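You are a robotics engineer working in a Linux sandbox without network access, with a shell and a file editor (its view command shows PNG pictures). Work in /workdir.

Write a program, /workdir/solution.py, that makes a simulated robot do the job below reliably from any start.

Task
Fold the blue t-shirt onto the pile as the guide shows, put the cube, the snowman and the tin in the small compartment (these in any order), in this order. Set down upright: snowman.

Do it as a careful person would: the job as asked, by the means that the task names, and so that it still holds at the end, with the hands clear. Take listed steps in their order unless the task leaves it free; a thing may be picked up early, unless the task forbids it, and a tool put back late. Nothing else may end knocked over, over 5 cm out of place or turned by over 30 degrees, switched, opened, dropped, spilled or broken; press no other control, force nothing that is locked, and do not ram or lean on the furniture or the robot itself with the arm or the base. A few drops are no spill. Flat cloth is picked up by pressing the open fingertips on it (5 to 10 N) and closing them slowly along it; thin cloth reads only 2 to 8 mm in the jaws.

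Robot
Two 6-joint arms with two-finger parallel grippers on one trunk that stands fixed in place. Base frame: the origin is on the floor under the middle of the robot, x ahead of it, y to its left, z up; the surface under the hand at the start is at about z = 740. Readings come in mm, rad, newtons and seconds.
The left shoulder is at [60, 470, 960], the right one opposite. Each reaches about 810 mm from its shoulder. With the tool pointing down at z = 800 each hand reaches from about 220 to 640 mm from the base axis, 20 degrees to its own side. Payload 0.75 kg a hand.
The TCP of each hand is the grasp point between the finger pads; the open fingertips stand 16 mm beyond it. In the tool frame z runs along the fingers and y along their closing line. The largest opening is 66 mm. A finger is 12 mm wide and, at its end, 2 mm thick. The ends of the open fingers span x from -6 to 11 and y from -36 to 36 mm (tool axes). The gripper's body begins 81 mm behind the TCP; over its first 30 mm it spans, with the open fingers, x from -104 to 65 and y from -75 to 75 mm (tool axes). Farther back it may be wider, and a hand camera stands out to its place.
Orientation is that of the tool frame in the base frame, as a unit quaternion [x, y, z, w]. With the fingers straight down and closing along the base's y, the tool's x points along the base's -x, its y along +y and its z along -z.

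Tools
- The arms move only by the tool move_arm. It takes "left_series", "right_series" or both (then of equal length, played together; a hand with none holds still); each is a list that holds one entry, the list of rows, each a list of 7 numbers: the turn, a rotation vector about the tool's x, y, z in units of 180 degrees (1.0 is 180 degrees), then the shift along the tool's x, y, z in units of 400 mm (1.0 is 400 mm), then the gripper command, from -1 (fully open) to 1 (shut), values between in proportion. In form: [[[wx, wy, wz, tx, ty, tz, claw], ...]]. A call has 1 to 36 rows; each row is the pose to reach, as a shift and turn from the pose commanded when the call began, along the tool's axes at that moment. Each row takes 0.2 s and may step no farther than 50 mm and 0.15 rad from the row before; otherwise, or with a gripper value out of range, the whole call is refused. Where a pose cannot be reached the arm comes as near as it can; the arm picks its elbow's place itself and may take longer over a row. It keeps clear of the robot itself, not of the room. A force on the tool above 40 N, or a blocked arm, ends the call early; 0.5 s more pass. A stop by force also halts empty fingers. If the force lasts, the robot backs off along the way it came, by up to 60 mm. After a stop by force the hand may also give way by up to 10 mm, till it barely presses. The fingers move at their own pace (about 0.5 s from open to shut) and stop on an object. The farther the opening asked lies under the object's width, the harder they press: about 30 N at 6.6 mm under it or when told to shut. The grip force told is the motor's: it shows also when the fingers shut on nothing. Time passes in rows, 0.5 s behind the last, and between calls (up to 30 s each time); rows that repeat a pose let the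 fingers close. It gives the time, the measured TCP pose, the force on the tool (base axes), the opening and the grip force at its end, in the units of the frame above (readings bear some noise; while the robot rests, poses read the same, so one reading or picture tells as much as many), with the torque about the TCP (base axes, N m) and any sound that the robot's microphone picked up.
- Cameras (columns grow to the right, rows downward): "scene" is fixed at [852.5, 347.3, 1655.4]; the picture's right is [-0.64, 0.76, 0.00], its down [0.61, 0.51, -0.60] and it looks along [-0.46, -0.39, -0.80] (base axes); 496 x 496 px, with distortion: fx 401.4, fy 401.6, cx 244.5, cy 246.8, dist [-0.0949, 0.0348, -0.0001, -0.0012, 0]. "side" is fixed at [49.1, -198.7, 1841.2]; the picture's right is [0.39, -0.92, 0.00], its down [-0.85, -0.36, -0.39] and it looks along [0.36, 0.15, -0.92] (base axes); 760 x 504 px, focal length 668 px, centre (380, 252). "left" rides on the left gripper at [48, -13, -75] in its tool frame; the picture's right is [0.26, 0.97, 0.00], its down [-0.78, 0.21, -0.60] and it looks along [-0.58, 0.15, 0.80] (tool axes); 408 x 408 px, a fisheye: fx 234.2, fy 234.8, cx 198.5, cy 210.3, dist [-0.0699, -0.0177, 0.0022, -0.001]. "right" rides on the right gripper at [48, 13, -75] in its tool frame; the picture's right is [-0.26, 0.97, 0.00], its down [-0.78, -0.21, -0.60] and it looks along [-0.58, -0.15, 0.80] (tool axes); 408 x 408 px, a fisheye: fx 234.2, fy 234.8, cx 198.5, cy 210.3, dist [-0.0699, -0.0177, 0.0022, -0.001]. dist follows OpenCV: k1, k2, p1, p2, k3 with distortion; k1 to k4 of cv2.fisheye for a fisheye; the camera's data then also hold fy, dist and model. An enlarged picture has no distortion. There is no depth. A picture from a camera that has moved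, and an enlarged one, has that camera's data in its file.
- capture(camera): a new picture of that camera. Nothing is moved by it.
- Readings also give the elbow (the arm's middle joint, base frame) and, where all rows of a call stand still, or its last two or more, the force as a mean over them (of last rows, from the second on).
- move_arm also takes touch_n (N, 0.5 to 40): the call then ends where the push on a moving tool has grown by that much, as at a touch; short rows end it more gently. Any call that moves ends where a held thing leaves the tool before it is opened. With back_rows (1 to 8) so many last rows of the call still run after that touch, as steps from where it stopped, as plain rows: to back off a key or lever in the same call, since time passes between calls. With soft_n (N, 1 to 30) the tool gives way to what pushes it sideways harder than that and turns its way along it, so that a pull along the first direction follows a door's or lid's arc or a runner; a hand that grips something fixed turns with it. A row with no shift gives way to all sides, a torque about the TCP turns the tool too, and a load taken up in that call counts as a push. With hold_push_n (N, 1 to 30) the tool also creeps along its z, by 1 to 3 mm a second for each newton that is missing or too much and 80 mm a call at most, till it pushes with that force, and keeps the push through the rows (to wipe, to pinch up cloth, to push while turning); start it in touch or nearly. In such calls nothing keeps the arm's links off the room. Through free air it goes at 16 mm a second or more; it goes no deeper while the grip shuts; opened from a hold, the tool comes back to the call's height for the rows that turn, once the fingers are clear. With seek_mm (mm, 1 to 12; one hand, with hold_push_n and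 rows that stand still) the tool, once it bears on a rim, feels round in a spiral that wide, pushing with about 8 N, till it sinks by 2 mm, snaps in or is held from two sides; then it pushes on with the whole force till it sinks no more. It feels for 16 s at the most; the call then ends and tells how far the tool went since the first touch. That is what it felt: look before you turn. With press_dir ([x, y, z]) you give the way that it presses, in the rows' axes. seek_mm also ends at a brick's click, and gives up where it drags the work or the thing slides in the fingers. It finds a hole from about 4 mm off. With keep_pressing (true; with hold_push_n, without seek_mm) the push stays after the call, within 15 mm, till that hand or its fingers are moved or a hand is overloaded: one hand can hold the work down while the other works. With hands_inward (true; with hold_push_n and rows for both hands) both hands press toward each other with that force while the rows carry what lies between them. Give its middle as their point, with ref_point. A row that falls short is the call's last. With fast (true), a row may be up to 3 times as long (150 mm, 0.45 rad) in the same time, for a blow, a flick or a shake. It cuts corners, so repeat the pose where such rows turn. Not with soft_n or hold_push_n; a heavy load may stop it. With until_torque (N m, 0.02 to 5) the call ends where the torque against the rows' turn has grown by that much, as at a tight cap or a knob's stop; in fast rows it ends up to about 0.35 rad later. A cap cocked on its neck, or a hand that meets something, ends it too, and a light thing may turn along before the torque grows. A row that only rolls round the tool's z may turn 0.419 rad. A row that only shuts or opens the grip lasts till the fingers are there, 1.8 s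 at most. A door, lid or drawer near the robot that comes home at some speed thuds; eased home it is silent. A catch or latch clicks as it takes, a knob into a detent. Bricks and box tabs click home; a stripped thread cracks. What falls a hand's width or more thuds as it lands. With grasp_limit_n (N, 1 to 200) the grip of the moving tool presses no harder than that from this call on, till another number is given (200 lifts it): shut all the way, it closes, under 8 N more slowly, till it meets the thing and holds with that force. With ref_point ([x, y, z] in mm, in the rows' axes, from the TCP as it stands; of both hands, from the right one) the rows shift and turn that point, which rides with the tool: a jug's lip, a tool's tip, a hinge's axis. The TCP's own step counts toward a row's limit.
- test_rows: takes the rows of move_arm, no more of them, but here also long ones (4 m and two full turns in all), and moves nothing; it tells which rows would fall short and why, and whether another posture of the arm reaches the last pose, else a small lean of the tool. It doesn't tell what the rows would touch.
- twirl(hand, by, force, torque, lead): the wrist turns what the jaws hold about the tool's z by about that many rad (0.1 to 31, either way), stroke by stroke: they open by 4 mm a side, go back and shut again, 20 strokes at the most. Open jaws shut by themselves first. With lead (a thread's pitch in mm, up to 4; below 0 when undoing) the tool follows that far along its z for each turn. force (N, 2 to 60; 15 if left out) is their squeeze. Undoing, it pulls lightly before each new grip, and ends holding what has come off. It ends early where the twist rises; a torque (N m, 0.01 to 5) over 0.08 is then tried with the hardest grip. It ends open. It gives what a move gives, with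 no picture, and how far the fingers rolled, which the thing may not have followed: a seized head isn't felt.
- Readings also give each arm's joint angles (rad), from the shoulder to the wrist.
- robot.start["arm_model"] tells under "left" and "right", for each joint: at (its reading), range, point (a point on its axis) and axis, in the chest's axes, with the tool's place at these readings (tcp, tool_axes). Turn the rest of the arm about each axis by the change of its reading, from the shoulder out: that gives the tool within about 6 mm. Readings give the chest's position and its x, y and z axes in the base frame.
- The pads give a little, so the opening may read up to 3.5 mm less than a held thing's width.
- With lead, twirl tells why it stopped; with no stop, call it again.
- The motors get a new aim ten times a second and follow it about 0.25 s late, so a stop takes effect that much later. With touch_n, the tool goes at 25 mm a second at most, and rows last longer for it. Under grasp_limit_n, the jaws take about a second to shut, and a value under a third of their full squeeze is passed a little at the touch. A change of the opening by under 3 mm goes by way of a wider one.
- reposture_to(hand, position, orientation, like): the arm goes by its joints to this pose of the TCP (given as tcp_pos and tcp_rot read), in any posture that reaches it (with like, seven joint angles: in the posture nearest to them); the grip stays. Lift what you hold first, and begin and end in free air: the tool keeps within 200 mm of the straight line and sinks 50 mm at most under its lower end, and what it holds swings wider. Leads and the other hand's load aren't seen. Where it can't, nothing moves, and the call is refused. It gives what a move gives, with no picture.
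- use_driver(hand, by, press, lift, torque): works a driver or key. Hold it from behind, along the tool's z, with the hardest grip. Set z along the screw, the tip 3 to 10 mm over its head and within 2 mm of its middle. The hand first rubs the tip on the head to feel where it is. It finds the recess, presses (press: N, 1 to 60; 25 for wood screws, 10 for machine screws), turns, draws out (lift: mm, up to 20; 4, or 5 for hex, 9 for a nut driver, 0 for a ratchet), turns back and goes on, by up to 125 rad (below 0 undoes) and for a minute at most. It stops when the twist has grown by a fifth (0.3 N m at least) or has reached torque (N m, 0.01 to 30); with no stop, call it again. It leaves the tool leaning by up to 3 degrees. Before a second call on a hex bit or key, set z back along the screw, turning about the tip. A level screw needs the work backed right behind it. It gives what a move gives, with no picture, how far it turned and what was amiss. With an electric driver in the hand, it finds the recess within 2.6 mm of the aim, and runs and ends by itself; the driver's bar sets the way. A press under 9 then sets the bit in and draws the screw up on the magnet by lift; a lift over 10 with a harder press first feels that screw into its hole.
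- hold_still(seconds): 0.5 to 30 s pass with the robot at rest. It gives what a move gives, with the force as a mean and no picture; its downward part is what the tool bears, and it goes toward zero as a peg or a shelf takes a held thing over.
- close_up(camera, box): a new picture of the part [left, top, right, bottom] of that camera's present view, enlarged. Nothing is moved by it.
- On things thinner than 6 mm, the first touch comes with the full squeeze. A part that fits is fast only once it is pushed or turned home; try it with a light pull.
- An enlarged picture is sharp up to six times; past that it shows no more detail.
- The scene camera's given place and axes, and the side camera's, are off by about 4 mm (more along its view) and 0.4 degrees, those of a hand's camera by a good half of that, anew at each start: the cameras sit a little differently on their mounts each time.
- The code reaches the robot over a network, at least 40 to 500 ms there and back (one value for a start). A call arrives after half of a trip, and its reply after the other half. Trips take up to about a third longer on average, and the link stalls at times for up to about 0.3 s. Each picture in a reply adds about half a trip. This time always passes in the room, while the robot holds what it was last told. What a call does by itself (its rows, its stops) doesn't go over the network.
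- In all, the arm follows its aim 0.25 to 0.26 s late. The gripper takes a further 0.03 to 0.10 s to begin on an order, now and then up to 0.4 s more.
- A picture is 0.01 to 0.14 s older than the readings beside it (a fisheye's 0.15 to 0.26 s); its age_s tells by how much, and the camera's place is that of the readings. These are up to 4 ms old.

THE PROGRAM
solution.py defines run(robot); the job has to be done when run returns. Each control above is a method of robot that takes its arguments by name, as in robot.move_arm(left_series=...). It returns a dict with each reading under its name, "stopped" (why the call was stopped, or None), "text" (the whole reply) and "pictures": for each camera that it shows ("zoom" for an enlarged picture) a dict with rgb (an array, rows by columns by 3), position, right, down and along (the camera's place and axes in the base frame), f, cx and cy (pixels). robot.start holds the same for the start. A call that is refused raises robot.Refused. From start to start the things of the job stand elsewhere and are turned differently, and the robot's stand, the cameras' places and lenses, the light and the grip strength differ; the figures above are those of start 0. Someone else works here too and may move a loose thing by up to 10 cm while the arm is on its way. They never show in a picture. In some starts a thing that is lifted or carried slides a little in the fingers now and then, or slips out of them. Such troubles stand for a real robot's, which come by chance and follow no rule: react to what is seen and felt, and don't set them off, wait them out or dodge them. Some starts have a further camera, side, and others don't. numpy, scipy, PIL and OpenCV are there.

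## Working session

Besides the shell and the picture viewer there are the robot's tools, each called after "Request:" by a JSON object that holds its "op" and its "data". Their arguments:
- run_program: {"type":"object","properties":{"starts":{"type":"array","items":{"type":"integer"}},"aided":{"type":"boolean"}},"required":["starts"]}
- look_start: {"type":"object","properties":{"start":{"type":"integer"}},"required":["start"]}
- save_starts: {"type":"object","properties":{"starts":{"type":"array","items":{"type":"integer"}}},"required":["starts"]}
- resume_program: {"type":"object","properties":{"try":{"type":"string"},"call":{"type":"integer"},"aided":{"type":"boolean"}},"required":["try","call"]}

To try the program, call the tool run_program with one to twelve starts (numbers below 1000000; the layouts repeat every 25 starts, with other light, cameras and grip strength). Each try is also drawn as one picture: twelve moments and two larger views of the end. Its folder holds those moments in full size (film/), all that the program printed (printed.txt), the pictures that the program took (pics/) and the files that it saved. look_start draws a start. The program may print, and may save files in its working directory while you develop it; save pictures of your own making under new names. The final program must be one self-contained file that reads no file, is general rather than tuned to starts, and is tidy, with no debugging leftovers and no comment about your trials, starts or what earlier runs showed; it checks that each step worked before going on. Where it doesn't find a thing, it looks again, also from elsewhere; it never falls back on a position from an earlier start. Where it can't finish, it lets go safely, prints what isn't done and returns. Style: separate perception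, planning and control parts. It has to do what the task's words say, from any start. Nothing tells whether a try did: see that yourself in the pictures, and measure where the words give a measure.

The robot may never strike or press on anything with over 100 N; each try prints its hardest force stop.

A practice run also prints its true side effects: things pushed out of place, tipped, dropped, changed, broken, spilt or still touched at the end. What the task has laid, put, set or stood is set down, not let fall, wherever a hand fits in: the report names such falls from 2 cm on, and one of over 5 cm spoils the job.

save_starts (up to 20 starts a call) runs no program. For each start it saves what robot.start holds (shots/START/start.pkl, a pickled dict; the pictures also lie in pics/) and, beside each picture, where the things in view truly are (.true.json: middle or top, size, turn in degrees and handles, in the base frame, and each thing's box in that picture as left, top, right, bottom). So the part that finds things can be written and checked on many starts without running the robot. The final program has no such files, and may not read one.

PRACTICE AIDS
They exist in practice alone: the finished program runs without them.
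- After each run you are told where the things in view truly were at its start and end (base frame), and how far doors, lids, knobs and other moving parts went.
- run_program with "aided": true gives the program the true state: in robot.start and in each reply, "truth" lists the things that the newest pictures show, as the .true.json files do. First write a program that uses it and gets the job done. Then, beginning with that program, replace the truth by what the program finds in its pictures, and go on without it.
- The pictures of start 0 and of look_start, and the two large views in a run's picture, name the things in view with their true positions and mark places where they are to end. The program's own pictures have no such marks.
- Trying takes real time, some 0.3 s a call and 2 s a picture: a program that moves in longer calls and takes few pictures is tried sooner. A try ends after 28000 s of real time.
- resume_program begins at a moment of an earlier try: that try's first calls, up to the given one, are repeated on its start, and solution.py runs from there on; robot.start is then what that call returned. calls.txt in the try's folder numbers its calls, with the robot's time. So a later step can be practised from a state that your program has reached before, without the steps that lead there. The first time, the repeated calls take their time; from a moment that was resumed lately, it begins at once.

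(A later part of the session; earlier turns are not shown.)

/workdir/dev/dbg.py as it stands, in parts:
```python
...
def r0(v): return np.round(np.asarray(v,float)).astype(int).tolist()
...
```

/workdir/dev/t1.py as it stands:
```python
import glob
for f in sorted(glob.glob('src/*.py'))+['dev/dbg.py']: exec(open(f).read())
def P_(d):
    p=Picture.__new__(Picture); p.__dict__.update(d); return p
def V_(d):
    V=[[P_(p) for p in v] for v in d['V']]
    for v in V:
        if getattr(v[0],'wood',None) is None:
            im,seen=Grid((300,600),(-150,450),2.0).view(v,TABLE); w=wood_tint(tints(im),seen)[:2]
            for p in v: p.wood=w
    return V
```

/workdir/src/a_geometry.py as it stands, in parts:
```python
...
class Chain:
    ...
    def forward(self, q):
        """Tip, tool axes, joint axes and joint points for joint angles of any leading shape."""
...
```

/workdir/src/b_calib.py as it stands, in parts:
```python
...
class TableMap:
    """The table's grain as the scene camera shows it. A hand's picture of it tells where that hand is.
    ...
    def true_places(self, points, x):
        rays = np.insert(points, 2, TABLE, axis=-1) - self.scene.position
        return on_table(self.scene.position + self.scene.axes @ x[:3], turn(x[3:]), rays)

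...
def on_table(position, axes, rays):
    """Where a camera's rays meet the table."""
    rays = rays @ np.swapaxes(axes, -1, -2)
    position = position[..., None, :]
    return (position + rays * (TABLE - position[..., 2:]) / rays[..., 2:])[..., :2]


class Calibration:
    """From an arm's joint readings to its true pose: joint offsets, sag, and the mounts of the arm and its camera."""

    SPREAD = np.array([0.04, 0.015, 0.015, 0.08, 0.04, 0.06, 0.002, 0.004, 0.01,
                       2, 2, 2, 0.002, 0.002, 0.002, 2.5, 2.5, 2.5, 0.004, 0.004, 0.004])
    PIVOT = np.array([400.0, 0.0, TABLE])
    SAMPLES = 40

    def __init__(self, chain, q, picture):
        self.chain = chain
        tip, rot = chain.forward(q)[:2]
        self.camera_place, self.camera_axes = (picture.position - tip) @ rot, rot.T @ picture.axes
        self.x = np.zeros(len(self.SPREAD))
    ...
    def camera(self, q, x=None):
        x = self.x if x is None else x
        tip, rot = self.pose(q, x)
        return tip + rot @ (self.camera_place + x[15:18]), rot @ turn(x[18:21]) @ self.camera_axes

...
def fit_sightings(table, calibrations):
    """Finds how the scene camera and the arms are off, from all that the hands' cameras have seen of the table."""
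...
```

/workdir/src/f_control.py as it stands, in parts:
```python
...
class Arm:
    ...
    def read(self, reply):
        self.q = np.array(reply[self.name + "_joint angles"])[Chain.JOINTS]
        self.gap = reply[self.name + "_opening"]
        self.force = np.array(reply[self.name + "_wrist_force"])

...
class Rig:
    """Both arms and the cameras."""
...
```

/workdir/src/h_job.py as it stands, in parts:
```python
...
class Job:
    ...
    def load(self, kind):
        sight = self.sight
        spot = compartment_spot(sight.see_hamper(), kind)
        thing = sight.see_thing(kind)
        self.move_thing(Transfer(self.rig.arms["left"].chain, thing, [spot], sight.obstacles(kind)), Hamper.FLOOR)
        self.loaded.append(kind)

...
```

Request:
{"op": "run_program", "data": {"starts": [126,138,137,139,131,129,109,116,123,125,145,133], "aided": true}}

```text
start 126: the program ran to its end; ended at 256 s after 130 calls; force stops 0; side effects: none; picture: runs/023_start126/film.png
truly, at the start (base frame, mm): blue baby t-shirt middle [435.0, -105.0, 760.0], its own corners (two of the hem, then the upper outer ends) [[400.0, -70.0, 741.0], [429.0, -84.0, 742.0], [386.0, -56.0, 743.0], [447.0, -166.0, 741.0]], the middle of its top edge [464.0, -41.0, 742.0], 29% lying open; cube middle [404.0, 295.0, 758.0], turned 91.0 degrees; small compartment top [601.0, -447.0, 744.0], turned -116.0 degrees; snowman middle [294.0, 238.0, 771.0], turned -119.0 degrees; tin middle [444.0, 97.0, 752.0], turned 144.0 degrees; folded teal baby t-shirt middle [453.0, -381.0, 774.0], turned -114.0 degrees; folded red baby t-shirt middle [461.0, -384.0, 754.0], turned -117.0 degrees; brown gift hamper middle [499.0, -397.0, 752.0], turned -116.0 degrees
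truly, at the end (base frame, mm): blue baby t-shirt middle [435.0, -105.0, 760.0], its own corners (two of the hem, then the upper outer ends) [[400.0, -70.0, 741.0], [429.0, -84.0, 742.0], [386.0, -56.0, 743.0], [447.0, -166.0, 741.0]], the middle of its top edge [464.0, -41.0, 742.0], 29% lying open; cube middle [404.0, 295.0, 758.0], turned 91.0 degrees; small compartment top [601.0, -447.0, 744.0], turned -116.0 degrees; snowman middle [294.0, 238.0, 771.0], turned -119.0 degrees; tin middle [444.0, 97.0, 752.0], turned 144.0 degrees

start 138: the program ran to its end; ended at 185 s after 106 calls; force stops 0; side effects: none; picture: runs/023_start138/film.png
truly, at the start (base frame, mm): blue baby t-shirt middle [391.0, -77.0, 760.0], its own corners (two of the hem, then the upper outer ends) [[345.0, -58.0, 741.0], [377.0, -60.0, 742.0], [327.0, -50.0, 743.0], [425.0, -129.0, 741.0]], the middle of its top edge [394.0, -7.0, 742.0], 28% lying open; cube middle [518.0, 152.0, 758.0], turned 46.0 degrees; small compartment top [570.0, -380.0, 744.0], turned -77.0 degrees; snowman middle [620.0, 350.0, 771.0], turned -109.0 degrees; tin middle [419.0, 248.0, 752.0], turned 137.0 degrees; folded teal baby t-shirt middle [413.0, -421.0, 774.0], turned -76.0 degrees; folded red baby t-shirt middle [421.0, -409.0, 754.0], turned -79.0 degrees; brown gift hamper middle [459.0, -405.0, 752.0], turned -77.0 degrees
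truly, at the end (base frame, mm): blue baby t-shirt middle [391.0, -77.0, 760.0], its own corners (two of the hem, then the upper outer ends) [[345.0, -58.0, 741.0], [377.0, -60.0, 742.0], [327.0, -50.0, 743.0], [425.0, -129.0, 741.0]], the middle of its top edge [394.0, -7.0, 742.0], 28% lying open; cube middle [518.0, 152.0, 758.0], turned 46.0 degrees; small compartment top [570.0, -380.0, 744.0], turned -77.0 degrees; snowman middle [620.0, 350.0, 771.0], turned -109.0 degrees; tin middle [419.0, 248.0, 752.0], turned 137.0 degrees; folding guide middle [798.0, -173.0, 873.0], turned -102.0 degrees

start 137: the program ran to its end; ended at 160 s after 105 calls; force stops 0; side effects: none; picture: runs/023_start137/film.png
truly, at the start (base frame, mm): blue baby t-shirt middle [576.0, -44.0, 760.0], its own corners (two of the hem, then the upper outer ends) [[536.0, -14.0, 741.0], [567.0, -24.0, 742.0], [520.0, -2.0, 743.0], [595.0, -103.0, 741.0]], the middle of its top edge [596.0, 23.0, 742.0], 28% lying open; cube middle [621.0, 335.0, 758.0], turned -12.0 degrees; small compartment top [659.0, -415.0, 744.0], turned -102.0 degrees; snowman middle [479.0, 160.0, 771.0], turned -13.0 degrees; tin middle [457.0, 302.0, 752.0], turned -6.0 degrees
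truly, at the end (base frame, mm): blue baby t-shirt middle [576.0, -44.0, 760.0], its own corners (two of the hem, then the upper outer ends) [[536.0, -14.0, 741.0], [567.0, -24.0, 742.0], [520.0, -2.0, 743.0], [595.0, -103.0, 741.0]], the middle of its top edge [596.0, 23.0, 742.0], 28% lying open; cube middle [621.0, 335.0, 758.0], turned -12.0 degrees; small compartment top [659.0, -415.0, 744.0], turned -102.0 degrees; snowman middle [479.0, 160.0, 771.0], turned -13.0 degrees; tin middle [457.0, 302.0, 752.0], turned -6.0 degrees

start 139: the program ran to its end; ended at 170 s after 117 calls; force stops 0; side effects: none; picture: runs/023_start139/film.png
truly, at the start (base frame, mm): blue baby t-shirt middle [437.0, -101.0, 760.0], its own corners (two of the hem, then the upper outer ends) [[394.0, -77.0, 741.0], [425.0, -82.0, 742.0], [377.0, -66.0, 743.0], [464.0, -156.0, 741.0]], the middle of its top edge [448.0, -32.0, 742.0], 28% lying open; cube middle [354.0, 255.0, 758.0], turned -95.0 degrees; small compartment top [664.0, -466.0, 744.0], turned -80.0 degrees; snowman middle [292.0, 80.0, 771.0], turned -59.0 degrees; tin middle [566.0, 189.0, 752.0], turned -115.0 degrees; folded teal baby t-shirt middle [505.0, -500.0, 774.0], turned -78.0 degrees; folded red baby t-shirt middle [513.0, -489.0, 754.0], turned -81.0 degrees; brown gift hamper middle [552.0, -487.0, 752.0], turned -80.0 degrees
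truly, at the end (base frame, mm): blue baby t-shirt middle [437.0, -101.0, 760.0], its own corners (two of the hem, then the upper outer ends) [[394.0, -77.0, 741.0], [425.0, -82.0, 742.0], [377.0, -66.0, 743.0], [464.0, -156.0, 741.0]], the middle of its top edge [448.0, -32.0, 742.0], 28% lying open; cube middle [354.0, 255.0, 758.0], turned -95.0 degrees; small compartment top [664.0, -466.0, 744.0], turned -80.0 degrees; snowman middle [292.0, 80.0, 771.0], turned -59.0 degrees; tin middle [566.0, 189.0, 752.0], turned -115.0 degrees

start 131: the program ran to its end; ended at 167 s after 115 calls; force stops 0; side effects: none; picture: runs/023_start131/film.png
truly, at the start (base frame, mm): blue baby t-shirt middle [514.0, -40.0, 760.0], its own corners (two of the hem, then the upper outer ends) [[465.0, -35.0, 741.0], [496.0, -28.0, 742.0], [445.0, -32.0, 743.0], [560.0, -81.0, 741.0]], the middle of its top edge [498.0, 28.0, 742.0], 28% lying open; cube middle [564.0, 110.0, 758.0], turned 4.0 degrees; small compartment top [580.0, -464.0, 744.0], turned -86.0 degrees; snowman middle [416.0, 139.0, 771.0], turned -87.0 degrees; tin middle [500.0, 186.0, 752.0], turned -116.0 degrees; folded teal baby t-shirt middle [418.0, -481.0, 774.0], turned -85.0 degrees; folded red baby t-shirt middle [428.0, -474.0, 754.0], turned -87.0 degrees; brown gift hamper middle [466.0, -473.0, 752.0], turned -86.0 degrees
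truly, at the end (base frame, mm): blue baby t-shirt middle [514.0, -40.0, 760.0], its own corners (two of the hem, then the upper outer ends) [[465.0, -35.0, 741.0], [496.0, -28.0, 742.0], [445.0, -32.0, 743.0], [560.0, -81.0, 741.0]], the middle of its top edge [498.0, 28.0, 742.0], 28% lying open; cube middle [564.0, 110.0, 758.0], turned 4.0 degrees; small compartment top [580.0, -464.0, 744.0], turned -86.0 degrees; snowman middle [416.0, 139.0, 771.0], turned -87.0 degrees; tin middle [500.0, 186.0, 752.0], turned -116.0 degrees

start 129: the program ran to its end; ended at 150 s after 101 calls; force stops 0; side effects: none; picture: runs/023_start129/film.png
truly, at the start (base frame, mm): blue baby t-shirt middle [531.0, -68.0, 760.0], its own corners (two of the hem, then the upper outer ends) [[494.0, -35.0, 741.0], [524.0, -48.0, 742.0], [480.0, -22.0, 743.0], [545.0, -129.0, 741.0]], the middle of its top edge [557.0, -4.0, 742.0], 28% lying open; cube middle [463.0, 177.0, 758.0], turned -109.0 degrees; small compartment top [596.0, -361.0, 744.0], turned -82.0 degrees; snowman middle [352.0, 106.0, 771.0], turned -91.0 degrees; tin middle [580.0, 320.0, 752.0], turned -5.0 degrees; folded teal baby t-shirt middle [436.0, -388.0, 774.0], turned -81.0 degrees; folded red baby t-shirt middle [445.0, -378.0, 754.0], turned -83.0 degrees; brown gift hamper middle [483.0, -377.0, 752.0], turned -82.0 degrees
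truly, at the end (base frame, mm): blue baby t-shirt middle [531.0, -68.0, 760.0], its own corners (two of the hem, then the upper outer ends) [[494.0, -35.0, 741.0], [524.0, -48.0, 742.0], [480.0, -22.0, 743.0], [545.0, -129.0, 741.0]], the middle of its top edge [557.0, -4.0, 742.0], 28% lying open; cube middle [463.0, 177.0, 758.0], turned -109.0 degrees; small compartment top [596.0, -361.0, 744.0], turned -82.0 degrees; snowman middle [352.0, 106.0, 771.0], turned -91.0 degrees; tin middle [580.0, 320.0, 752.0], turned -5.0 degrees

start 109: the program ran to its end; ended at 161 s after 112 calls; force stops 0; side effects: none; picture: runs/023_start109/film.png
truly, at the start (base frame, mm): blue baby t-shirt middle [491.0, -120.0, 760.0], its own corners (two of the hem, then the upper outer ends) [[442.0, -114.0, 741.0], [473.0, -108.0, 742.0], [422.0, -110.0, 743.0], [536.0, -163.0, 741.0]], the middle of its top edge [476.0, -52.0, 742.0], 28% lying open; cube middle [445.0, 156.0, 758.0], turned -149.0 degrees; small compartment top [546.0, -454.0, 744.0], turned -88.0 degrees; snowman middle [395.0, 307.0, 771.0], turned 127.0 degrees; tin middle [602.0, 177.0, 752.0], turned -142.0 degrees; folded teal baby t-shirt middle [384.0, -465.0, 774.0], turned -87.0 degrees; folded red baby t-shirt middle [393.0, -460.0, 754.0], turned -89.0 degrees; brown gift hamper middle [432.0, -458.0, 752.0], turned -88.0 degrees
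truly, at the end (base frame, mm): blue baby t-shirt middle [491.0, -120.0, 760.0], its own corners (two of the hem, then the upper outer ends) [[442.0, -114.0, 741.0], [473.0, -108.0, 742.0], [422.0, -110.0, 743.0], [536.0, -163.0, 741.0]], the middle of its top edge [476.0, -52.0, 742.0], 28% lying open; cube middle [445.0, 156.0, 758.0], turned -149.0 degrees; small compartment top [546.0, -454.0, 744.0], turned -88.0 degrees; snowman middle [395.0, 307.0, 771.0], turned 127.0 degrees; tin middle [602.0, 177.0, 752.0], turned -142.0 degrees

start 116: the program ran to its end; ended at 162 s after 115 calls; force stops 0; side effects: none; picture: runs/023_start116/film.png
truly, at the start (base frame, mm): blue baby t-shirt middle [493.0, -101.0, 760.0], its own corners (two of the hem, then the upper outer ends) [[447.0, -83.0, 741.0], [479.0, -84.0, 742.0], [429.0, -75.0, 743.0], [527.0, -152.0, 741.0]], the middle of its top edge [495.0, -31.0, 742.0], 28% lying open; cube middle [282.0, 168.0, 758.0], turned -54.0 degrees; small compartment top [583.0, -357.0, 744.0], turned -80.0 degrees; snowman middle [314.0, 95.0, 771.0], turned 157.0 degrees; tin middle [318.0, -21.0, 752.0], turned 170.0 degrees; folded teal baby t-shirt middle [424.0, -391.0, 774.0], turned -79.0 degrees; folded red baby t-shirt middle [433.0, -379.0, 754.0], turned -81.0 degrees; brown gift hamper middle [471.0, -377.0, 752.0], turned -80.0 degrees
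truly, at the end (base frame, mm): blue baby t-shirt middle [493.0, -101.0, 760.0], its own corners (two of the hem, then the upper outer ends) [[447.0, -83.0, 741.0], [479.0, -84.0, 742.0], [429.0, -75.0, 743.0], [527.0, -152.0, 741.0]], the middle of its top edge [495.0, -31.0, 742.0], 28% lying open; cube middle [282.0, 168.0, 758.0], turned -54.0 degrees; small compartment top [583.0, -357.0, 744.0], turned -80.0 degrees; snowman middle [314.0, 95.0, 771.0], turned 157.0 degrees; tin middle [318.0, -21.0, 752.0], turned 170.0 degrees

start 123: the program ran to its end; ended at 151 s after 118 calls; force stops 0; side effects: none; picture: runs/023_start123/film.png
truly, at the start (base frame, mm): blue baby t-shirt middle [462.0, -92.0, 760.0], its own corners (two of the hem, then the upper outer ends) [[414.0, -82.0, 741.0], [446.0, -78.0, 742.0], [394.0, -78.0, 743.0], [506.0, -136.0, 741.0]], the middle of its top edge [452.0, -23.0, 742.0], 28% lying open; cube middle [621.0, 66.0, 758.0], turned 58.0 degrees; small compartment top [619.0, -376.0, 744.0], turned -87.0 degrees; snowman middle [470.0, 228.0, 771.0], turned -61.0 degrees; tin middle [542.0, 105.0, 752.0], turned 13.0 degrees; folded teal baby t-shirt middle [458.0, -391.0, 774.0], turned -85.0 degrees; folded red baby t-shirt middle [468.0, -385.0, 754.0], turned -88.0 degrees; brown gift hamper middle [506.0, -383.0, 752.0], turned -87.0 degrees
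truly, at the end (base frame, mm): blue baby t-shirt middle [462.0, -92.0, 760.0], its own corners (two of the hem, then the upper outer ends) [[414.0, -82.0, 741.0], [446.0, -78.0, 742.0], [394.0, -78.0, 743.0], [506.0, -136.0, 741.0]], the middle of its top edge [452.0, -23.0, 742.0], 28% lying open; cube middle [621.0, 66.0, 758.0], turned 58.0 degrees; small compartment top [619.0, -376.0, 744.0], turned -87.0 degrees; snowman middle [470.0, 228.0, 771.0], turned -61.0 degrees; tin middle [542.0, 105.0, 752.0], turned 13.0 degrees; folding guide middle [884.0, -72.0, 873.0], turned -97.0 degrees; folded teal baby t-shirt middle [458.0, -391.0, 774.0], turned -85.0 degrees; brown gift hamper middle [506.0, -383.0, 752.0], turned -87.0 degrees; folded red baby t-shirt middle [468.0, -385.0, 754.0], turned -88.0 degrees

start 125: the program ran to its end; ended at 157 s after 105 calls; force stops 0; side effects: none; picture: runs/023_start125/film.png
truly, at the start (base frame, mm): blue baby t-shirt middle [438.0, 39.0, 760.0], its own corners (two of the hem, then the upper outer ends) [[389.0, 40.0, 741.0], [419.0, 50.0, 742.0], [369.0, 41.0, 743.0], [488.0, 2.0, 741.0]], the middle of its top edge [416.0, 105.0, 742.0], 28% lying open; cube middle [342.0, 300.0, 758.0], turned 49.0 degrees; small compartment top [565.0, -412.0, 744.0], turned -108.0 degrees; snowman middle [516.0, 292.0, 771.0], turned -76.0 degrees; tin middle [523.0, 126.0, 752.0], turned 71.0 degrees; folded teal baby t-shirt middle [409.0, -367.0, 774.0], turned -106.0 degrees; folded red baby t-shirt middle [417.0, -374.0, 754.0], turned -109.0 degrees; brown gift hamper middle [456.0, -377.0, 752.0], turned -108.0 degrees
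truly, at the end (base frame, mm): blue baby t-shirt middle [438.0, 39.0, 760.0], its own corners (two of the hem, then the upper outer ends) [[389.0, 40.0, 741.0], [419.0, 50.0, 742.0], [369.0, 41.0, 743.0], [488.0, 2.0, 741.0]], the middle of its top edge [416.0, 105.0, 742.0], 28% lying open; cube middle [342.0, 300.0, 758.0], turned 49.0 degrees; small compartment top [565.0, -412.0, 744.0], turned -108.0 degrees; snowman middle [516.0, 292.0, 771.0], turned -76.0 degrees; tin middle [523.0, 126.0, 752.0], turned 71.0 degrees; folding guide middle [718.0, 18.0, 873.0], turned -76.0 degrees

start 145: the program ran to its end; ended at 146 s after 108 calls; force stops 0; side effects: none; picture: runs/023_start145/film.png
truly, at the start (base frame, mm): blue baby t-shirt middle [393.0, -76.0, 760.0], its own corners (two of the hem, then the upper outer ends) [[347.0, -58.0, 741.0], [379.0, -59.0, 742.0], [329.0, -50.0, 743.0], [428.0, -127.0, 741.0]], the middle of its top edge [395.0, -6.0, 742.0], 28% lying open; cube middle [380.0, 339.0, 758.0], turned -122.0 degrees; small compartment top [647.0, -418.0, 744.0], turned -94.0 degrees; snowman middle [547.0, 331.0, 771.0], turned 51.0 degrees; tin middle [518.0, 245.0, 752.0], turned -132.0 degrees; folded teal baby t-shirt middle [484.0, -412.0, 774.0], turned -93.0 degrees; folded red baby t-shirt middle [493.0, -412.0, 754.0], turned -96.0 degrees; brown gift hamper middle [533.0, -410.0, 752.0], turned -94.0 degrees
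truly, at the end (base frame, mm): blue baby t-shirt middle [393.0, -76.0, 760.0], its own corners (two of the hem, then the upper outer ends) [[347.0, -58.0, 741.0], [379.0, -59.0, 742.0], [329.0, -50.0, 743.0], [428.0, -127.0, 741.0]], the middle of its top edge [395.0, -6.0, 742.0], 28% lying open; cube middle [380.0, 339.0, 758.0], turned -122.0 degrees; small compartment top [647.0, -418.0, 744.0], turned -94.0 degrees; snowman middle [547.0, 331.0, 771.0], turned 51.0 degrees; tin middle [518.0, 245.0, 752.0], turned -132.0 degrees; folded teal baby t-shirt middle [484.0, -412.0, 774.0], turned -93.0 degrees; folded red baby t-shirt middle [493.0, -412.0, 754.0], turned -96.0 degrees; brown gift hamper middle [533.0, -410.0, 752.0], turned -94.0 degrees

start 133: the program ran to its end; ended at 159 s after 108 calls; force stops 0; side effects: none; picture: runs/023_start133/film.png
truly, at the start (base frame, mm): blue baby t-shirt middle [637.0, -142.0, 760.0], its own corners (two of the hem, then the upper outer ends) [[592.0, -122.0, 741.0], [623.0, -125.0, 742.0], [573.0, -114.0, 743.0], [669.0, -195.0, 741.0]], the middle of its top edge [641.0, -72.0, 742.0], 28% lying open; cube middle [547.0, 265.0, 758.0], turned 72.0 degrees; small compartment top [657.0, -464.0, 744.0], turned -86.0 degrees; snowman middle [501.0, 137.0, 771.0], turned -139.0 degrees; tin middle [619.0, 44.0, 752.0], turned 60.0 degrees; folded teal baby t-shirt middle [496.0, -480.0, 774.0], turned -85.0 degrees; folded red baby t-shirt middle [505.0, -474.0, 754.0], turned -87.0 degrees
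truly, at the end (base frame, mm): blue baby t-shirt middle [637.0, -142.0, 760.0], its own corners (two of the hem, then the upper outer ends) [[592.0, -122.0, 741.0], [623.0, -125.0, 742.0], [573.0, -114.0, 743.0], [669.0, -195.0, 741.0]], the middle of its top edge [641.0, -72.0, 742.0], 28% lying open; cube middle [547.0, 265.0, 758.0], turned 72.0 degrees; small compartment top [657.0, -464.0, 744.0], turned -86.0 degrees; snowman middle [501.0, 137.0, 771.0], turned -139.0 degrees; tin middle [619.0, 44.0, 752.0], turned 60.0 degrees
```

```bash
cd /workdir; for d in runs/023_start*; do echo == $d; grep -E "^edge|^scene|^left|^right|hamper look|r=45.*s=(0\.[6-9]|1\.)|Error|!!" $d/log.txt | cut -c1-200; done
```

```text
== runs/023_start109
edge 233.0 near 285 guide [694, -201, -9] offset [-1, 0, 0]
[90 t=123.3 real=161] hamper look5 [427, -457, 2] c=0.28 true=([432, -458, 752], -88.0, 0)
  cube look7 r=45 [444, 156, 120] s=1.47 true=([445, 156, 758], -149.0, 0)
  snowman look8 r=45 [394, 308, 0] s=1.12 true=([395, 307, 771], 127.0, 0)
  tin look9 r=45 [602, 176, 0] s=0.99 true=([602, 177, 752], -142.0, 0)
scene [-0.2, -0.5, 0.8, -0.9, -0.1, -0.2] cpu 26.100194863
left 8 [0.7, 0.2, 1.4, -0.9, -0.9, 0.2, -0.3, -0.2, 0.3, -0.3, -0.1, -0.2, 3.3, -2.3, 0.2, 0.1, 0.7, 0.9, -0.5, -0.5, -0.1]
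right 8 [-0.1, 0.1, -0.2, 0.1, 0.7, 0.8, -0.1, -0.1, 0.0, 0.2, 0.3, 0.1, 2.5, 3.0, -0.0, -0.9, -0.3, 0.3, 0.2, -1.0, 0.1]
  tin look10 r=45 [599, 178, 0] s=1.00 true=([602, 177, 752], -142.0, 0)
  cube look11 r=45 [444, 158, 120] s=0.87 true=([445, 156, 758], -149.0, 0)
== runs/023_start116
edge 236.0 near 285 guide [715, -69, 9] offset [-2, -1, -1]
[90 t=120.5 real=148] hamper look4 [465, -379, 9] c=0.30 true=([471, -377, 752], -80.0, 0)
  snowman look6 r=45 [318, 95, 0] s=1.12 true=([314, 95, 771], 157.0, 0)
  cube look7 r=45 [286, 168, 36] s=1.09 true=([282, 168, 758], -54.0, 0)
  tin look8 r=45 [322, -22, 0] s=1.00 true=([318, -21, 752], 170.0, 0)
scene [-1.9, 0.0, 0.1, 1.4, -0.1, -1.8] cpu 24.307832214999998
left 8 [1.0, 1.0, -0.5, -1.1, -0.8, -0.7, -0.3, -0.5, -0.2, -0.9, -0.4, -0.3, 0.0, 0.7, 0.5, 0.0, -0.6, -0.1, -0.7, -0.2, 0.1]
right 7 [-1.0, -0.3, 0.1, 1.0, 0.7, 0.1, -0.2, 0.2, 0.1, 0.5, 0.0, -0.0, 1.4, 0.3, 0.2, -2.1, -1.0, 0.7, 0.2, -1.3, 0.0]
  tin look9 r=45 [320, -20, 0] s=1.00 true=([318, -21, 752], 170.0, 0)
  cube look10 r=45 [286, 169, 36] s=0.98 true=([282, 168, 758], -54.0, 0)
  snowman look11 r=45 [318, 96, 0] s=1.08 true=([314, 95, 771], 157.0, 0)
== runs/023_start123
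edge 289.0 near 299 guide [796, -60, -7] offset [0, 0, 0]
[90 t=111.6 real=143] hamper look4 [513, -376, 4] c=0.30 true=([506, -383, 752], -87.0, 0)
  snowman look6 r=45 [472, 232, 0] s=1.14 true=([470, 228, 771], -61.0, 0)
  tin look7 r=45 [546, 110, 0] s=1.00 true=([542, 105, 752], 13.0, 0)
  cube look8 r=45 [624, 72, 148] s=1.35 true=([621, 66, 758], 58.0, 0)
scene [-0.9, 0.5, 0.4, 0.6, -0.8, 1.1] cpu 24.311231762
left 8 [-0.4, 0.0, 0.1, 0.3, 0.3, -0.0, 0.2, -0.5, -0.3, -0.0, 0.0, -0.0, -0.9, 0.2, 0.0, 0.6, -0.4, -0.7, -0.3, -1.1, 0.0]
right 8 [0.7, 0.2, -0.7, -0.6, -1.3, -1.1, -0.0, 0.7, -0.2, -0.3, -0.3, -0.2, -2.5, -1.1, -0.0, 0.3, 0.2, 0.2, 0.2, 0.1, -0.1]
  tin look9 r=45 [542, 110, 0] s=1.00 true=([542, 105, 752], 13.0, 0)
  cube look11 r=45 [624, 72, 148] s=0.87 true=([621, 66, 758], 58.0, 0)
  cube look12 r=45 [625, 72, 150] s=1.00 true=([621, 66, 758], 58.0, 0)
== runs/023_start125
edge 180.0 near 272 guide [623, -11, 14] offset [-2, -1, 0]
[86 t=122.9 real=149] hamper look4 [449, -379, -18] c=0.26 true=([456, -377, 752], -108.0, 0)
  snowman look6 r=45 [514, 288, 0] s=1.14 true=([516, 292, 771], -76.0, 0)
  tin look7 r=45 [520, 122, 0] s=1.00 true=([523, 126, 752], 71.0, 0)
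  cube look8 r=45 [342, 298, 137] s=1.19 true=([342, 300, 758], 49.0, 0)
scene [-0.8, -0.1, -0.0, -0.1, -0.3, -1.3] cpu 23.415406922
left 8 [0.4, -0.6, -0.5, -0.1, -0.5, -0.4, 0.2, 0.9, -0.3, -0.9, -0.3, -0.2, -0.1, -0.3, 0.4, 1.2, 0.1, 0.2, -0.0, -0.1, 0.0]
right 8 [-0.6, -0.2, 0.4, 0.5, 0.8, -0.9, -0.1, 0.4, 0.2, 0.5, 0.1, 0.2, -0.4, -0.7, 0.2, -0.7, -0.2, -0.5, -0.1, -0.5, -0.0]
  tin look9 r=45 [520, 124, 0] s=1.00 true=([523, 126, 752], 71.0, 0)
== runs/023_start126
edge 244.0 near 285 guide [758, -251, -10] offset [0, 1, 1]
[81 t=151.3 real=172] hamper look4 [506, -397, -26] c=0.29 true=([499, -397, 752], -116.0, 0)
  tin look6 r=45 [451, 98, 0] s=1.00 true=([444, 97, 752], 144.0, 0)
  cube look7 r=45 [410, 296, 0] s=1.32 true=([404, 295, 758], 91.0, 0)
  snowman look14 r=45 [300, 239, 0] s=1.13 true=([294, 238, 771], -119.0, 0)
scene [-0.3, -0.6, 0.3, -1.3, -0.2, 1.1] cpu 49.348589452
left 8 [-0.6, -0.8, -0.1, 1.0, -0.4, 0.7, 0.5, -0.0, -0.1, -0.1, 0.6, 0.3, -4.2, 0.3, -0.1, 1.1, 1.0, 1.2, -0.4, -0.1, -0.1]
right 8 [0.1, 0.0, -0.1, -0.1, -0.9, -0.5, 0.3, -0.1, -0.4, -0.1, -0.4, -0.3, 0.2, -0.2, 0.1, -2.2, 0.2, 0.7, 0.5, -2.1, -0.1]
  tin look15 r=45 [452, 98, 0] s=1.00 true=([444, 97, 752], 144.0, 0)
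== runs/023_start129
edge 287.0 near 297 guide [741, -242, 15] offset [-2, 0, 0]
[80 t=115.3 real=144] hamper look4 [479, -379, 7] c=0.30 true=([483, -377, 752], -82.0, 0)
  snowman look6 r=45 [354, 100, 0] s=1.12 true=([352, 106, 771], -91.0, 0)
  cube look7 r=45 [468, 170, 160] s=1.28 true=([463, 177, 758], -109.0, 0)
  tin look8 r=45 [588, 310, 0] s=0.99 true=([580, 320, 752], -5.0, 0)
scene [-0.5, -1.0, 0.7, 0.6, -0.5, -0.8] cpu 23.495842424
left 8 [0.5, -0.2, -0.5, -0.0, -1.2, -0.5, 0.0, 0.5, 0.4, -0.8, -0.0, -0.1, -0.7, 0.3, 0.3, 0.1, 0.9, 1.3, 0.4, -1.2, -0.0]
right 8 [-0.6, -0.4, 0.1, 0.3, 0.5, 1.4, -0.2, 0.6, 0.1, 0.3, -0.1, 0.0, 0.2, 0.0, 0.1, -0.2, -0.6, -0.2, 0.9, -1.3, 0.1]
  cube look9 r=45 [466, 170, 160] s=1.11 true=([463, 177, 758], -109.0, 0)
  snowman look10 r=45 [354, 102, 0] s=1.07 true=([352, 106, 771], -91.0, 0)
== runs/023_start131
edge 236.0 near 285 guide [744, -180, 20] offset [0, 1, 0]
[90 t=125.6 real=161] hamper look5 [466, -473, 4] c=0.30 true=([466, -473, 752], -86.0, 0)
  snowman look7 r=45 [414, 136, 0] s=1.12 true=([416, 139, 771], -87.0, 0)
  tin look8 r=45 [500, 184, 0] s=1.00 true=([500, 186, 752], -116.0, 0)
  cube look9 r=45 [564, 110, 96] s=1.12 true=([564, 110, 758], 4.0, 0)
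scene [-0.2, -0.2, 0.1, 1.7, 0.3, 1.5] cpu 25.376984727
left 8 [-1.0, -0.7, -0.9, 1.4, 0.5, 0.1, 0.1, 0.9, -0.6, 0.2, 0.3, 0.1, -1.2, 1.3, -0.1, 0.2, 0.2, -0.5, 0.3, -0.4, -0.0]
right 7 [0.7, -0.1, -0.0, -0.9, -0.4, 0.1, 0.3, -0.1, 0.2, -0.2, -0.2, -0.2, -0.7, -1.3, -0.0, 1.6, 0.0, -0.3, -0.3, 0.3, 0.0]
  tin look10 r=45 [502, 186, 0] s=1.00 true=([500, 186, 752], -116.0, 0)
  cube look11 r=45 [566, 110, 94] s=1.13 true=([564, 110, 758], 4.0, 0)
  snowman look12 r=45 [416, 139, 0] s=1.05 true=([416, 139, 771], -87.0, 0)
== runs/023_start133
edge 333.0 near 322 guide [760, -264, -6] offset [-3, 0, -1]
[86 t=122.2 real=148] hamper look5 [537, -473, 4] c=0.32 true=([543, -472, 752], -86.0, 0)
  snowman look7 r=45 [500, 134, 0] s=1.11 true=([501, 137, 771], -139.0, 0)
  cube look8 r=45 [547, 262, 161] s=1.30 true=([547, 265, 758], 72.0, 0)
  tin look9 r=45 [616, 40, 0] s=1.00 true=([619, 44, 752], 60.0, 0)
scene [-1.1, -0.9, 0.6, 0.3, 0.4, -0.1] cpu 24.067546614
left 8 [0.1, -0.2, 0.2, 0.2, -0.8, -0.1, 0.2, 0.1, -0.1, -1.3, 0.0, -0.6, -0.4, -0.6, 0.4, 0.1, 1.1, -0.5, 0.1, -1.8, -0.1]
right 8 [-0.0, 0.3, 0.2, -0.2, 0.6, 1.5, -0.4, 0.3, -0.0, 0.4, 0.1, -0.1, -0.7, -0.2, 0.1, 0.3, 0.3, 0.6, 0.5, -0.8, 0.0]
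  tin look10 r=45 [618, 42, 0] s=1.00 true=([619, 44, 752], 60.0, 0)
  snowman look11 r=45 [500, 134, 0] s=1.00 true=([501, 137, 771], -139.0, 0)
== runs/023_start137
edge 335.0 near 322 guide [767, -154, 0] offset [0, 0, 0]
[86 t=123.9 real=156] hamper look4 [544, -398, -12] c=0.22 true=([547, -391, 752], -102.0, 0)
  cube look6 r=45 [621, 336, 77] s=1.39 true=([621, 335, 758], -12.0, 0)
  snowman look7 r=45 [479, 160, 0] s=1.14 true=([479, 160, 771], -13.0, 0)
  tin look8 r=45 [455, 303, 0] s=0.94 true=([457, 302, 752], -6.0, 0)
scene [0.3, 0.3, -0.4, -0.9, 1.0, -0.5] cpu 22.336979866
left 8 [-0.0, 0.3, 0.3, -0.0, 0.4, -0.3, -0.2, -0.4, -0.5, 0.2, 0.2, 0.0, 0.1, -0.0, -0.1, -0.6, 1.2, 0.3, -0.4, -0.3, -0.0]
right 4 [-0.0, -0.5, -0.1, 0.0, -0.0, 0.4, 0.2, 0.5, 0.4, 0.1, -0.2, 0.2, -0.1, -0.1, 0.1, 1.7, 0.4, -1.6, -0.1, 0.2, 0.0]
  snowman look9 r=45 [478, 160, 0] s=1.07 true=([479, 160, 771], -13.0, 0)
== runs/023_start138
edge 238.0 near 285 guide [712, -170, -12] offset [-4, -1, 0]
[87 t=144.4 real=175] hamper look4 [454, -405, 12] c=0.32 true=([459, -405, 752], -77.0, 0)
  cube look6 r=45 [522, 148, 135] s=1.43 true=([518, 152, 758], 46.0, 0)
  snowman look7 r=45 [627, 346, 0] s=1.10 true=([620, 350, 771], -109.0, 0)
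  tin look8 r=45 [424, 245, 0] s=1.00 true=([419, 248, 752], 137.0, 0)
scene [-1.7, 0.2, 0.4, 0.2, -1.0, -1.0] cpu 25.108726552
left 8 [0.7, 0.3, 0.0, -0.6, -1.2, 0.5, -0.2, -0.2, -0.5, -2.2, -0.3, -0.2, -1.6, 1.4, 0.6, -0.7, 0.5, 1.1, -0.5, -0.6, -0.1]
right 8 [-0.7, -0.6, -0.2, 0.8, 0.8, 0.3, 0.0, 0.4, 0.2, 0.6, 0.2, 0.3, 4.0, 2.5, 0.1, 0.6, 0.0, 0.1, 0.6, -0.1, 0.0]
  cube look9 r=45 [522, 148, 135] s=1.56 true=([518, 152, 758], 46.0, 0)
== runs/023_start139
edge 236.0 near 285 guide [726, -84, 3] offset [2, -1, 1]
[92 t=122.7 real=159] hamper look5 [549, -484, 11] c=0.31 true=([552, -487, 752], -80.0, 0)
  tin look7 r=45 [564, 192, 0] s=1.00 true=([566, 189, 752], -115.0, 0)
  cube look8 r=45 [352, 256, 174] s=1.26 true=([354, 255, 758], -95.0, 0)
  snowman look10 r=45 [291, 79, 0] s=1.11 true=([292, 80, 771], -59.0, 0)
scene [2.0, -0.1, 0.1, -0.2, 0.4, 0.1] cpu 31.144755792999998
left 8 [0.1, 0.3, -0.2, -0.4, 0.6, -0.2, 0.1, -0.1, 0.1, 0.8, -0.7, 0.3, 1.0, -0.2, -0.1, -0.8, -0.0, 1.8, 0.2, 0.1, 0.0]
right 8 [0.3, -0.3, 0.5, -0.3, -0.4, -0.5, -0.1, -0.1, -0.1, -0.2, 0.4, 0.3, 0.8, 0.9, -0.2, 0.9, 0.7, -0.3, 0.2, 1.0, -0.1]
  tin look11 r=45 [564, 192, 0] s=1.00 true=([566, 189, 752], -115.0, 0)
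  snowman look12 r=45 [291, 80, 0] s=1.09 true=([292, 80, 771], -59.0, 0)
== runs/023_start145
edge 231.0 near 285 guide [654, 17, -3] offset [0, 1, 0]
[93 t=119.7 real=158] hamper look5 [527, -406, -4] c=0.31 true=([533, -410, 752], -94.0, 0)
  snowman look7 r=45 [542, 332, 0] s=1.12 true=([547, 331, 771], 51.0, 0)
  tin look8 r=45 [514, 247, 0] s=0.99 true=([518, 245, 752], -132.0, 0)
  cube look9 r=45 [376, 340, 146] s=1.17 true=([380, 339, 758], -122.0, 0)
scene [0.8, 1.1, 0.6, 0.5, -0.2, -1.1] cpu 25.671628302
left 8 [-0.0, -0.0, -0.5, 0.0, 0.8, -1.3, 0.0, 0.4, -0.0, 0.1, 0.5, -0.2, 0.3, -0.2, -0.2, 1.0, 0.1, -1.2, -0.5, -0.0, 0.0]
right 8 [-0.4, -1.0, -0.1, 0.8, 0.5, -0.7, 0.1, 0.8, -0.2, 0.3, -0.4, 0.0, 0.2, -0.1, 0.2, 0.1, -1.1, -1.2, 0.3, 0.2, 0.0]
```

```bash
cd /workdir; cat > dev/v30.py <<'EOF'
exec(open('dev/t1.py').read())
import sys
class R:
    def __init__(s,st): s.start=st
base=Calibration.SPREAD.copy(); sb=TableMap.SPREAD.copy()
def trial(n,mount,scene):
    st=pickle.load(open(f'cache/start{n}.pkl','rb')); rig=Rig(R(st)); d=pickle.load(open(f'runs/023_start{n}/cal.pkl','rb'))
    Calibration.SPREAD=base.copy(); Calibration.SPREAD[9:15]=mount; TableMap.SPREAD=np.array(scene,float)
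    cs=[a.calibration for a in rig.arms.values()]
    for h,a in rig.arms.items(): a.calibration.sightings=d['sight'][h]
    for _ in range(3): fit_sightings(rig.table,cs)
    res=[]
    for c in cs:
        qs,rays,pts=[np.array(x) for x in zip(*c.sightings)]
        m=on_table(*c.camera(qs),rays)-rig.table.true_places(pts,rig.table.x); res.append(np.sqrt((m**2).mean()))
    E=[]
    for name,h,q,ray,z,true in d['obs']:
        p,A=rig.arms[h].calibration.camera(q); r=A@ray; E.append((p+r*(z-p[2])/r[2])[:2]-true[:2])
    E=np.array(E)
    return res,E,st,[c.x for c in cs]
N=[109,116,123,125,126,129,131,133,137,138,139,145]
for mount,scene in (([2,2,2,.002,.002,.002],sb),([1e-2]*3+[1e-5]*3,sb),([2,2,2,.005,.005,.002],sb),([8,8,5,.007,.007,.007],[1e-2]*3+[1e-5]*3),([1,1,3,.005,.005,.001],[4,4,12,.007,.007,.007]),([1,1,3,.005,.005,.001],[6,6,16,.01,.01,.01])):
    print(mount,scene); A=[]
    for n in N:
        res,E,st,x=trial(n,mount,scene); A.append([*res,np.sqrt((E**2).mean()),np.sqrt(((E-E.mean(0))**2).mean())])
    A=np.array(A); print(' resid',np.round(A[:,:2].max(1),2).tolist(),'\n abs',np.round(A[:,2],1).tolist(),np.round(A[:,2].mean(),2),'\n rel',np.round(A[:,3],1).tolist(),np.round(A[:,3].mean(),2))
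for n in N:
    st=pickle.load(open(f'cache/start{n}.pkl','rb')); print(n,st['chest position'],st['chest axes'])
EOF
python3 dev/v30.py
```

```text
[2, 2, 2, 0.002, 0.002, 0.002] [4.0e+00 4.0e+00 1.2e+01 7.0e-03 7.0e-03 7.0e-03]
 resid [0.43, 0.57, 0.61, 0.53, 0.52, 0.51, 0.43, 0.5, 0.5, 0.48, 0.53, 0.48] 
 abs [1.3, 2.5, 4.1, 2.9, 4.9, 6.0, 1.3, 2.3, 1.0, 4.7, 1.6, 3.4] 2.98 
 rel [1.0, 0.7, 1.1, 1.1, 0.6, 2.0, 1.2, 0.8, 0.8, 1.1, 1.0, 0.3] 0.98
[0.01, 0.01, 0.01, 1e-05, 1e-05, 1e-05] [4.0e+00 4.0e+00 1.2e+01 7.0e-03 7.0e-03 7.0e-03]
 resid [0.65, 0.58, 0.69, 0.55, 0.66, 0.51, 0.49, 0.52, 0.5, 0.72, 0.58, 0.49] 
 abs [0.9, 3.1, 4.0, 2.9, 3.9, 6.9, 1.4, 3.6, 1.1, 7.3, 2.3, 4.0] 3.46 
 rel [0.8, 0.8, 1.0, 1.3, 0.9, 2.3, 1.3, 1.0, 0.8, 1.8, 1.4, 0.3] 1.15
[2, 2, 2, 0.005, 0.005, 0.002] [4.0e+00 4.0e+00 1.2e+01 7.0e-03 7.0e-03 7.0e-03]
 resid [0.41, 0.57, 0.59, 0.52, 0.51, 0.5, 0.41, 0.49, 0.5, 0.46, 0.52, 0.48] 
 abs [1.4, 2.6, 4.2, 3.1, 4.7, 5.9, 1.3, 2.4, 1.0, 4.7, 1.5, 3.4] 3.0 
 rel [1.1, 0.7, 1.1, 1.2, 0.6, 1.9, 1.1, 0.8, 0.8, 1.1, 1.0, 0.3] 0.96
[8, 8, 5, 0.007, 0.007, 0.007] [0.01, 0.01, 0.01, 1e-05, 1e-05, 1e-05]
 resid [0.45, 0.75, 0.67, 0.51, 0.73, 0.58, 0.66, 0.53, 0.56, 0.51, 0.53, 0.6] 
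 abs [8.3, 5.4, 8.0, 3.9, 18.6, 4.8, 5.8, 3.4, 12.6, 3.5, 6.1, 2.4] 6.89 
 rel [1.2, 1.1, 1.0, 0.7, 1.2, 1.1, 1.7, 0.7, 0.9, 0.8, 0.8, 0.8] 1.0
[1, 1, 3, 0.005, 0.005, 0.001] [4, 4, 12, 0.007, 0.007, 0.007]
 resid [0.41, 0.56, 0.59, 0.52, 0.5, 0.5, 0.41, 0.49, 0.5, 0.46, 0.53, 0.48] 
 abs [1.2, 3.2, 4.4, 3.2, 4.7, 6.7, 1.3, 3.0, 1.1, 7.4, 2.1, 3.8] 3.49 
 rel [1.1, 0.8, 1.1, 1.3, 0.6, 2.1, 1.0, 0.9, 0.8, 1.5, 1.2, 0.3] 1.05
[1, 1, 3, 0.005, 0.005, 0.001] [6, 6, 16, 0.01, 0.01, 0.01]
 resid [0.41, 0.56, 0.59, 0.52, 0.5, 0.5, 0.41, 0.49, 0.5, 0.46, 0.52, 0.47] 
 abs [1.2, 3.4, 4.6, 3.2, 4.7, 6.9, 1.3, 3.3, 1.1, 7.7, 2.4, 3.9] 3.64 
 rel [1.1, 0.8, 1.1, 1.3, 0.6, 2.1, 1.0, 1.0, 0.8, 1.5, 1.2, 0.3] 1.07
109 [0.0, 0.1, 960.0] [[1.0, 0.0, 0.0], [0.0, 1.0, 0.0], [0.0, 0.0, 1.0]]
116 [-0.0, -0.1, 960.0] [[1.0, 0.0, 0.0], [0.0, 1.0, 0.0], [0.0, 0.0, 1.0]]
123 [-0.0, 0.2, 959.9] [[1.0, 0.0004, 0.0], [-0.0004, 1.0, 0.0], [0.0, 0.0, 1.0]]
125 [0.0, -0.1, 959.9] [[1.0, 0.0, 0.0], [0.0, 1.0, 0.0], [0.0, 0.0, 1.0]]
126 [-0.0, -0.0, 959.9] [[1.0, 0.0, 0.0], [0.0, 1.0, 0.0], [0.0, 0.0, 1.0]]
129 [0.0, -0.1, 959.9] [[1.0, 0.0, 0.0], [0.0, 1.0, 0.0], [0.0, 0.0, 1.0]]
131 [-0.0, -0.1, 959.9] [[1.0, 0.0, 0.0], [0.0, 1.0, 0.0], [0.0, 0.0, 1.0]]
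133 [0.1, -0.0, 959.9] [[1.0, 0.0004, 0.0], [-0.0004, 1.0, 0.0], [0.0, 0.0, 1.0]]
137 [0.2, 0.1, 960.0] [[1.0, 0.0, 0.0], [0.0, 1.0, 0.0], [0.0, 0.0, 1.0]]
138 [-0.1, -0.0, 960.2] [[1.0, 0.0, 0.0], [0.0, 1.0, 0.0], [0.0, 0.0, 1.0]]
139 [0.0, -0.1, 960.0] [[1.0, 0.0004, 0.0], [-0.0004, 1.0, 0.0], [0.0, 0.0, 1.0]]
145 [-0.0, -0.1, 959.8] [[1.0, 0.0004, 0.0], [-0.0004, 1.0, 0.0], [0.0, 0.0, 1.0]]
```

```bash
cd /workdir; sed -i 's/2, 2, 2, 0.002, 0.002, 0.002, 2.5/2, 2, 2, 0.005, 0.005, 0.002, 2.5/' src/b_calib.py; cat > dev/v31.py <<'EOF'
exec(open('dev/t1.py').read())
class R:
    def __init__(s,st): s.start=st
for n in (137,116,131):
    st=pickle.load(open(f'cache/start{n}.pkl','rb')); rig=Rig(R(st)); d=pickle.load(open(f'runs/023_start{n}/cal.pkl','rb'))
    a=rig.arms['right']; print(n,[r0(a.chain.forward(s[0])[0]) for s in d['sight']['right']])
EOF
python3 dev/v31.py; ls runs/023_start137/pics | head -80 | tr '\n' ' '
```

```text
137 [[399, -231, 900], [482, -167, 886], [433, -111, 880], [474, -39, 891]]
116 [[399, -231, 899], [318, -193, 883], [427, -107, 884], [324, 6, 876], [464, -23, 895], [380, -85, 867], [527, -251, 895]]
131 [[400, -231, 899], [319, -188, 881], [484, -178, 889], [427, -110, 882], [334, 0, 885], [378, -90, 876], [515, -262, 888]]
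000_left.json 000_left.png 000_right.json 000_right.png 000_scene.json 000_scene.png 000_side.json 000_side.png 003_zoom.json 003_zoom.png 005_zoom.json 005_zoom.png 006_zoom.json 006_zoom.png 007_zoom.json 007_zoom.png 008_zoom.json 008_zoom.png 009_zoom.json 009_zoom.png 010_zoom.json 010_zoom.png 011_zoom.json 011_zoom.png 012_zoom.json 012_zoom.png 013_zoom.json 013_zoom.png 014_zoom.json 014_zoom.png 015_zoom.json 015_zoom.png 016_zoom.json 016_zoom.png 017_zoom.json 017_zoom.png 022_left.json 022_left.png 026_left.json 026_left.png 030_left.json 030_left.png 034_left.json 034_left.png 038_left.json 038_left.png 042_left.json 042_left.png 046_left.json 046_left.png 050_left.json 050_left.png 056_right.json 056_right.png 060_right.json 060_right.png 064_right.json 064_right.png 068_right.json 068_right.png 072_right.json 072_right.png 076_right.json 076_right.png 080_right.json 080_right.png 084_right.json 084_right.png 089_zoom.json 089_zoom.png 090_zoom.json 090_zoom.png 095_zoom.json 095_zoom.png 098_zoom.json 098_zoom.png 099_zoom.json 099_zoom.png 100_zoom.json 100_zoom.png 
```

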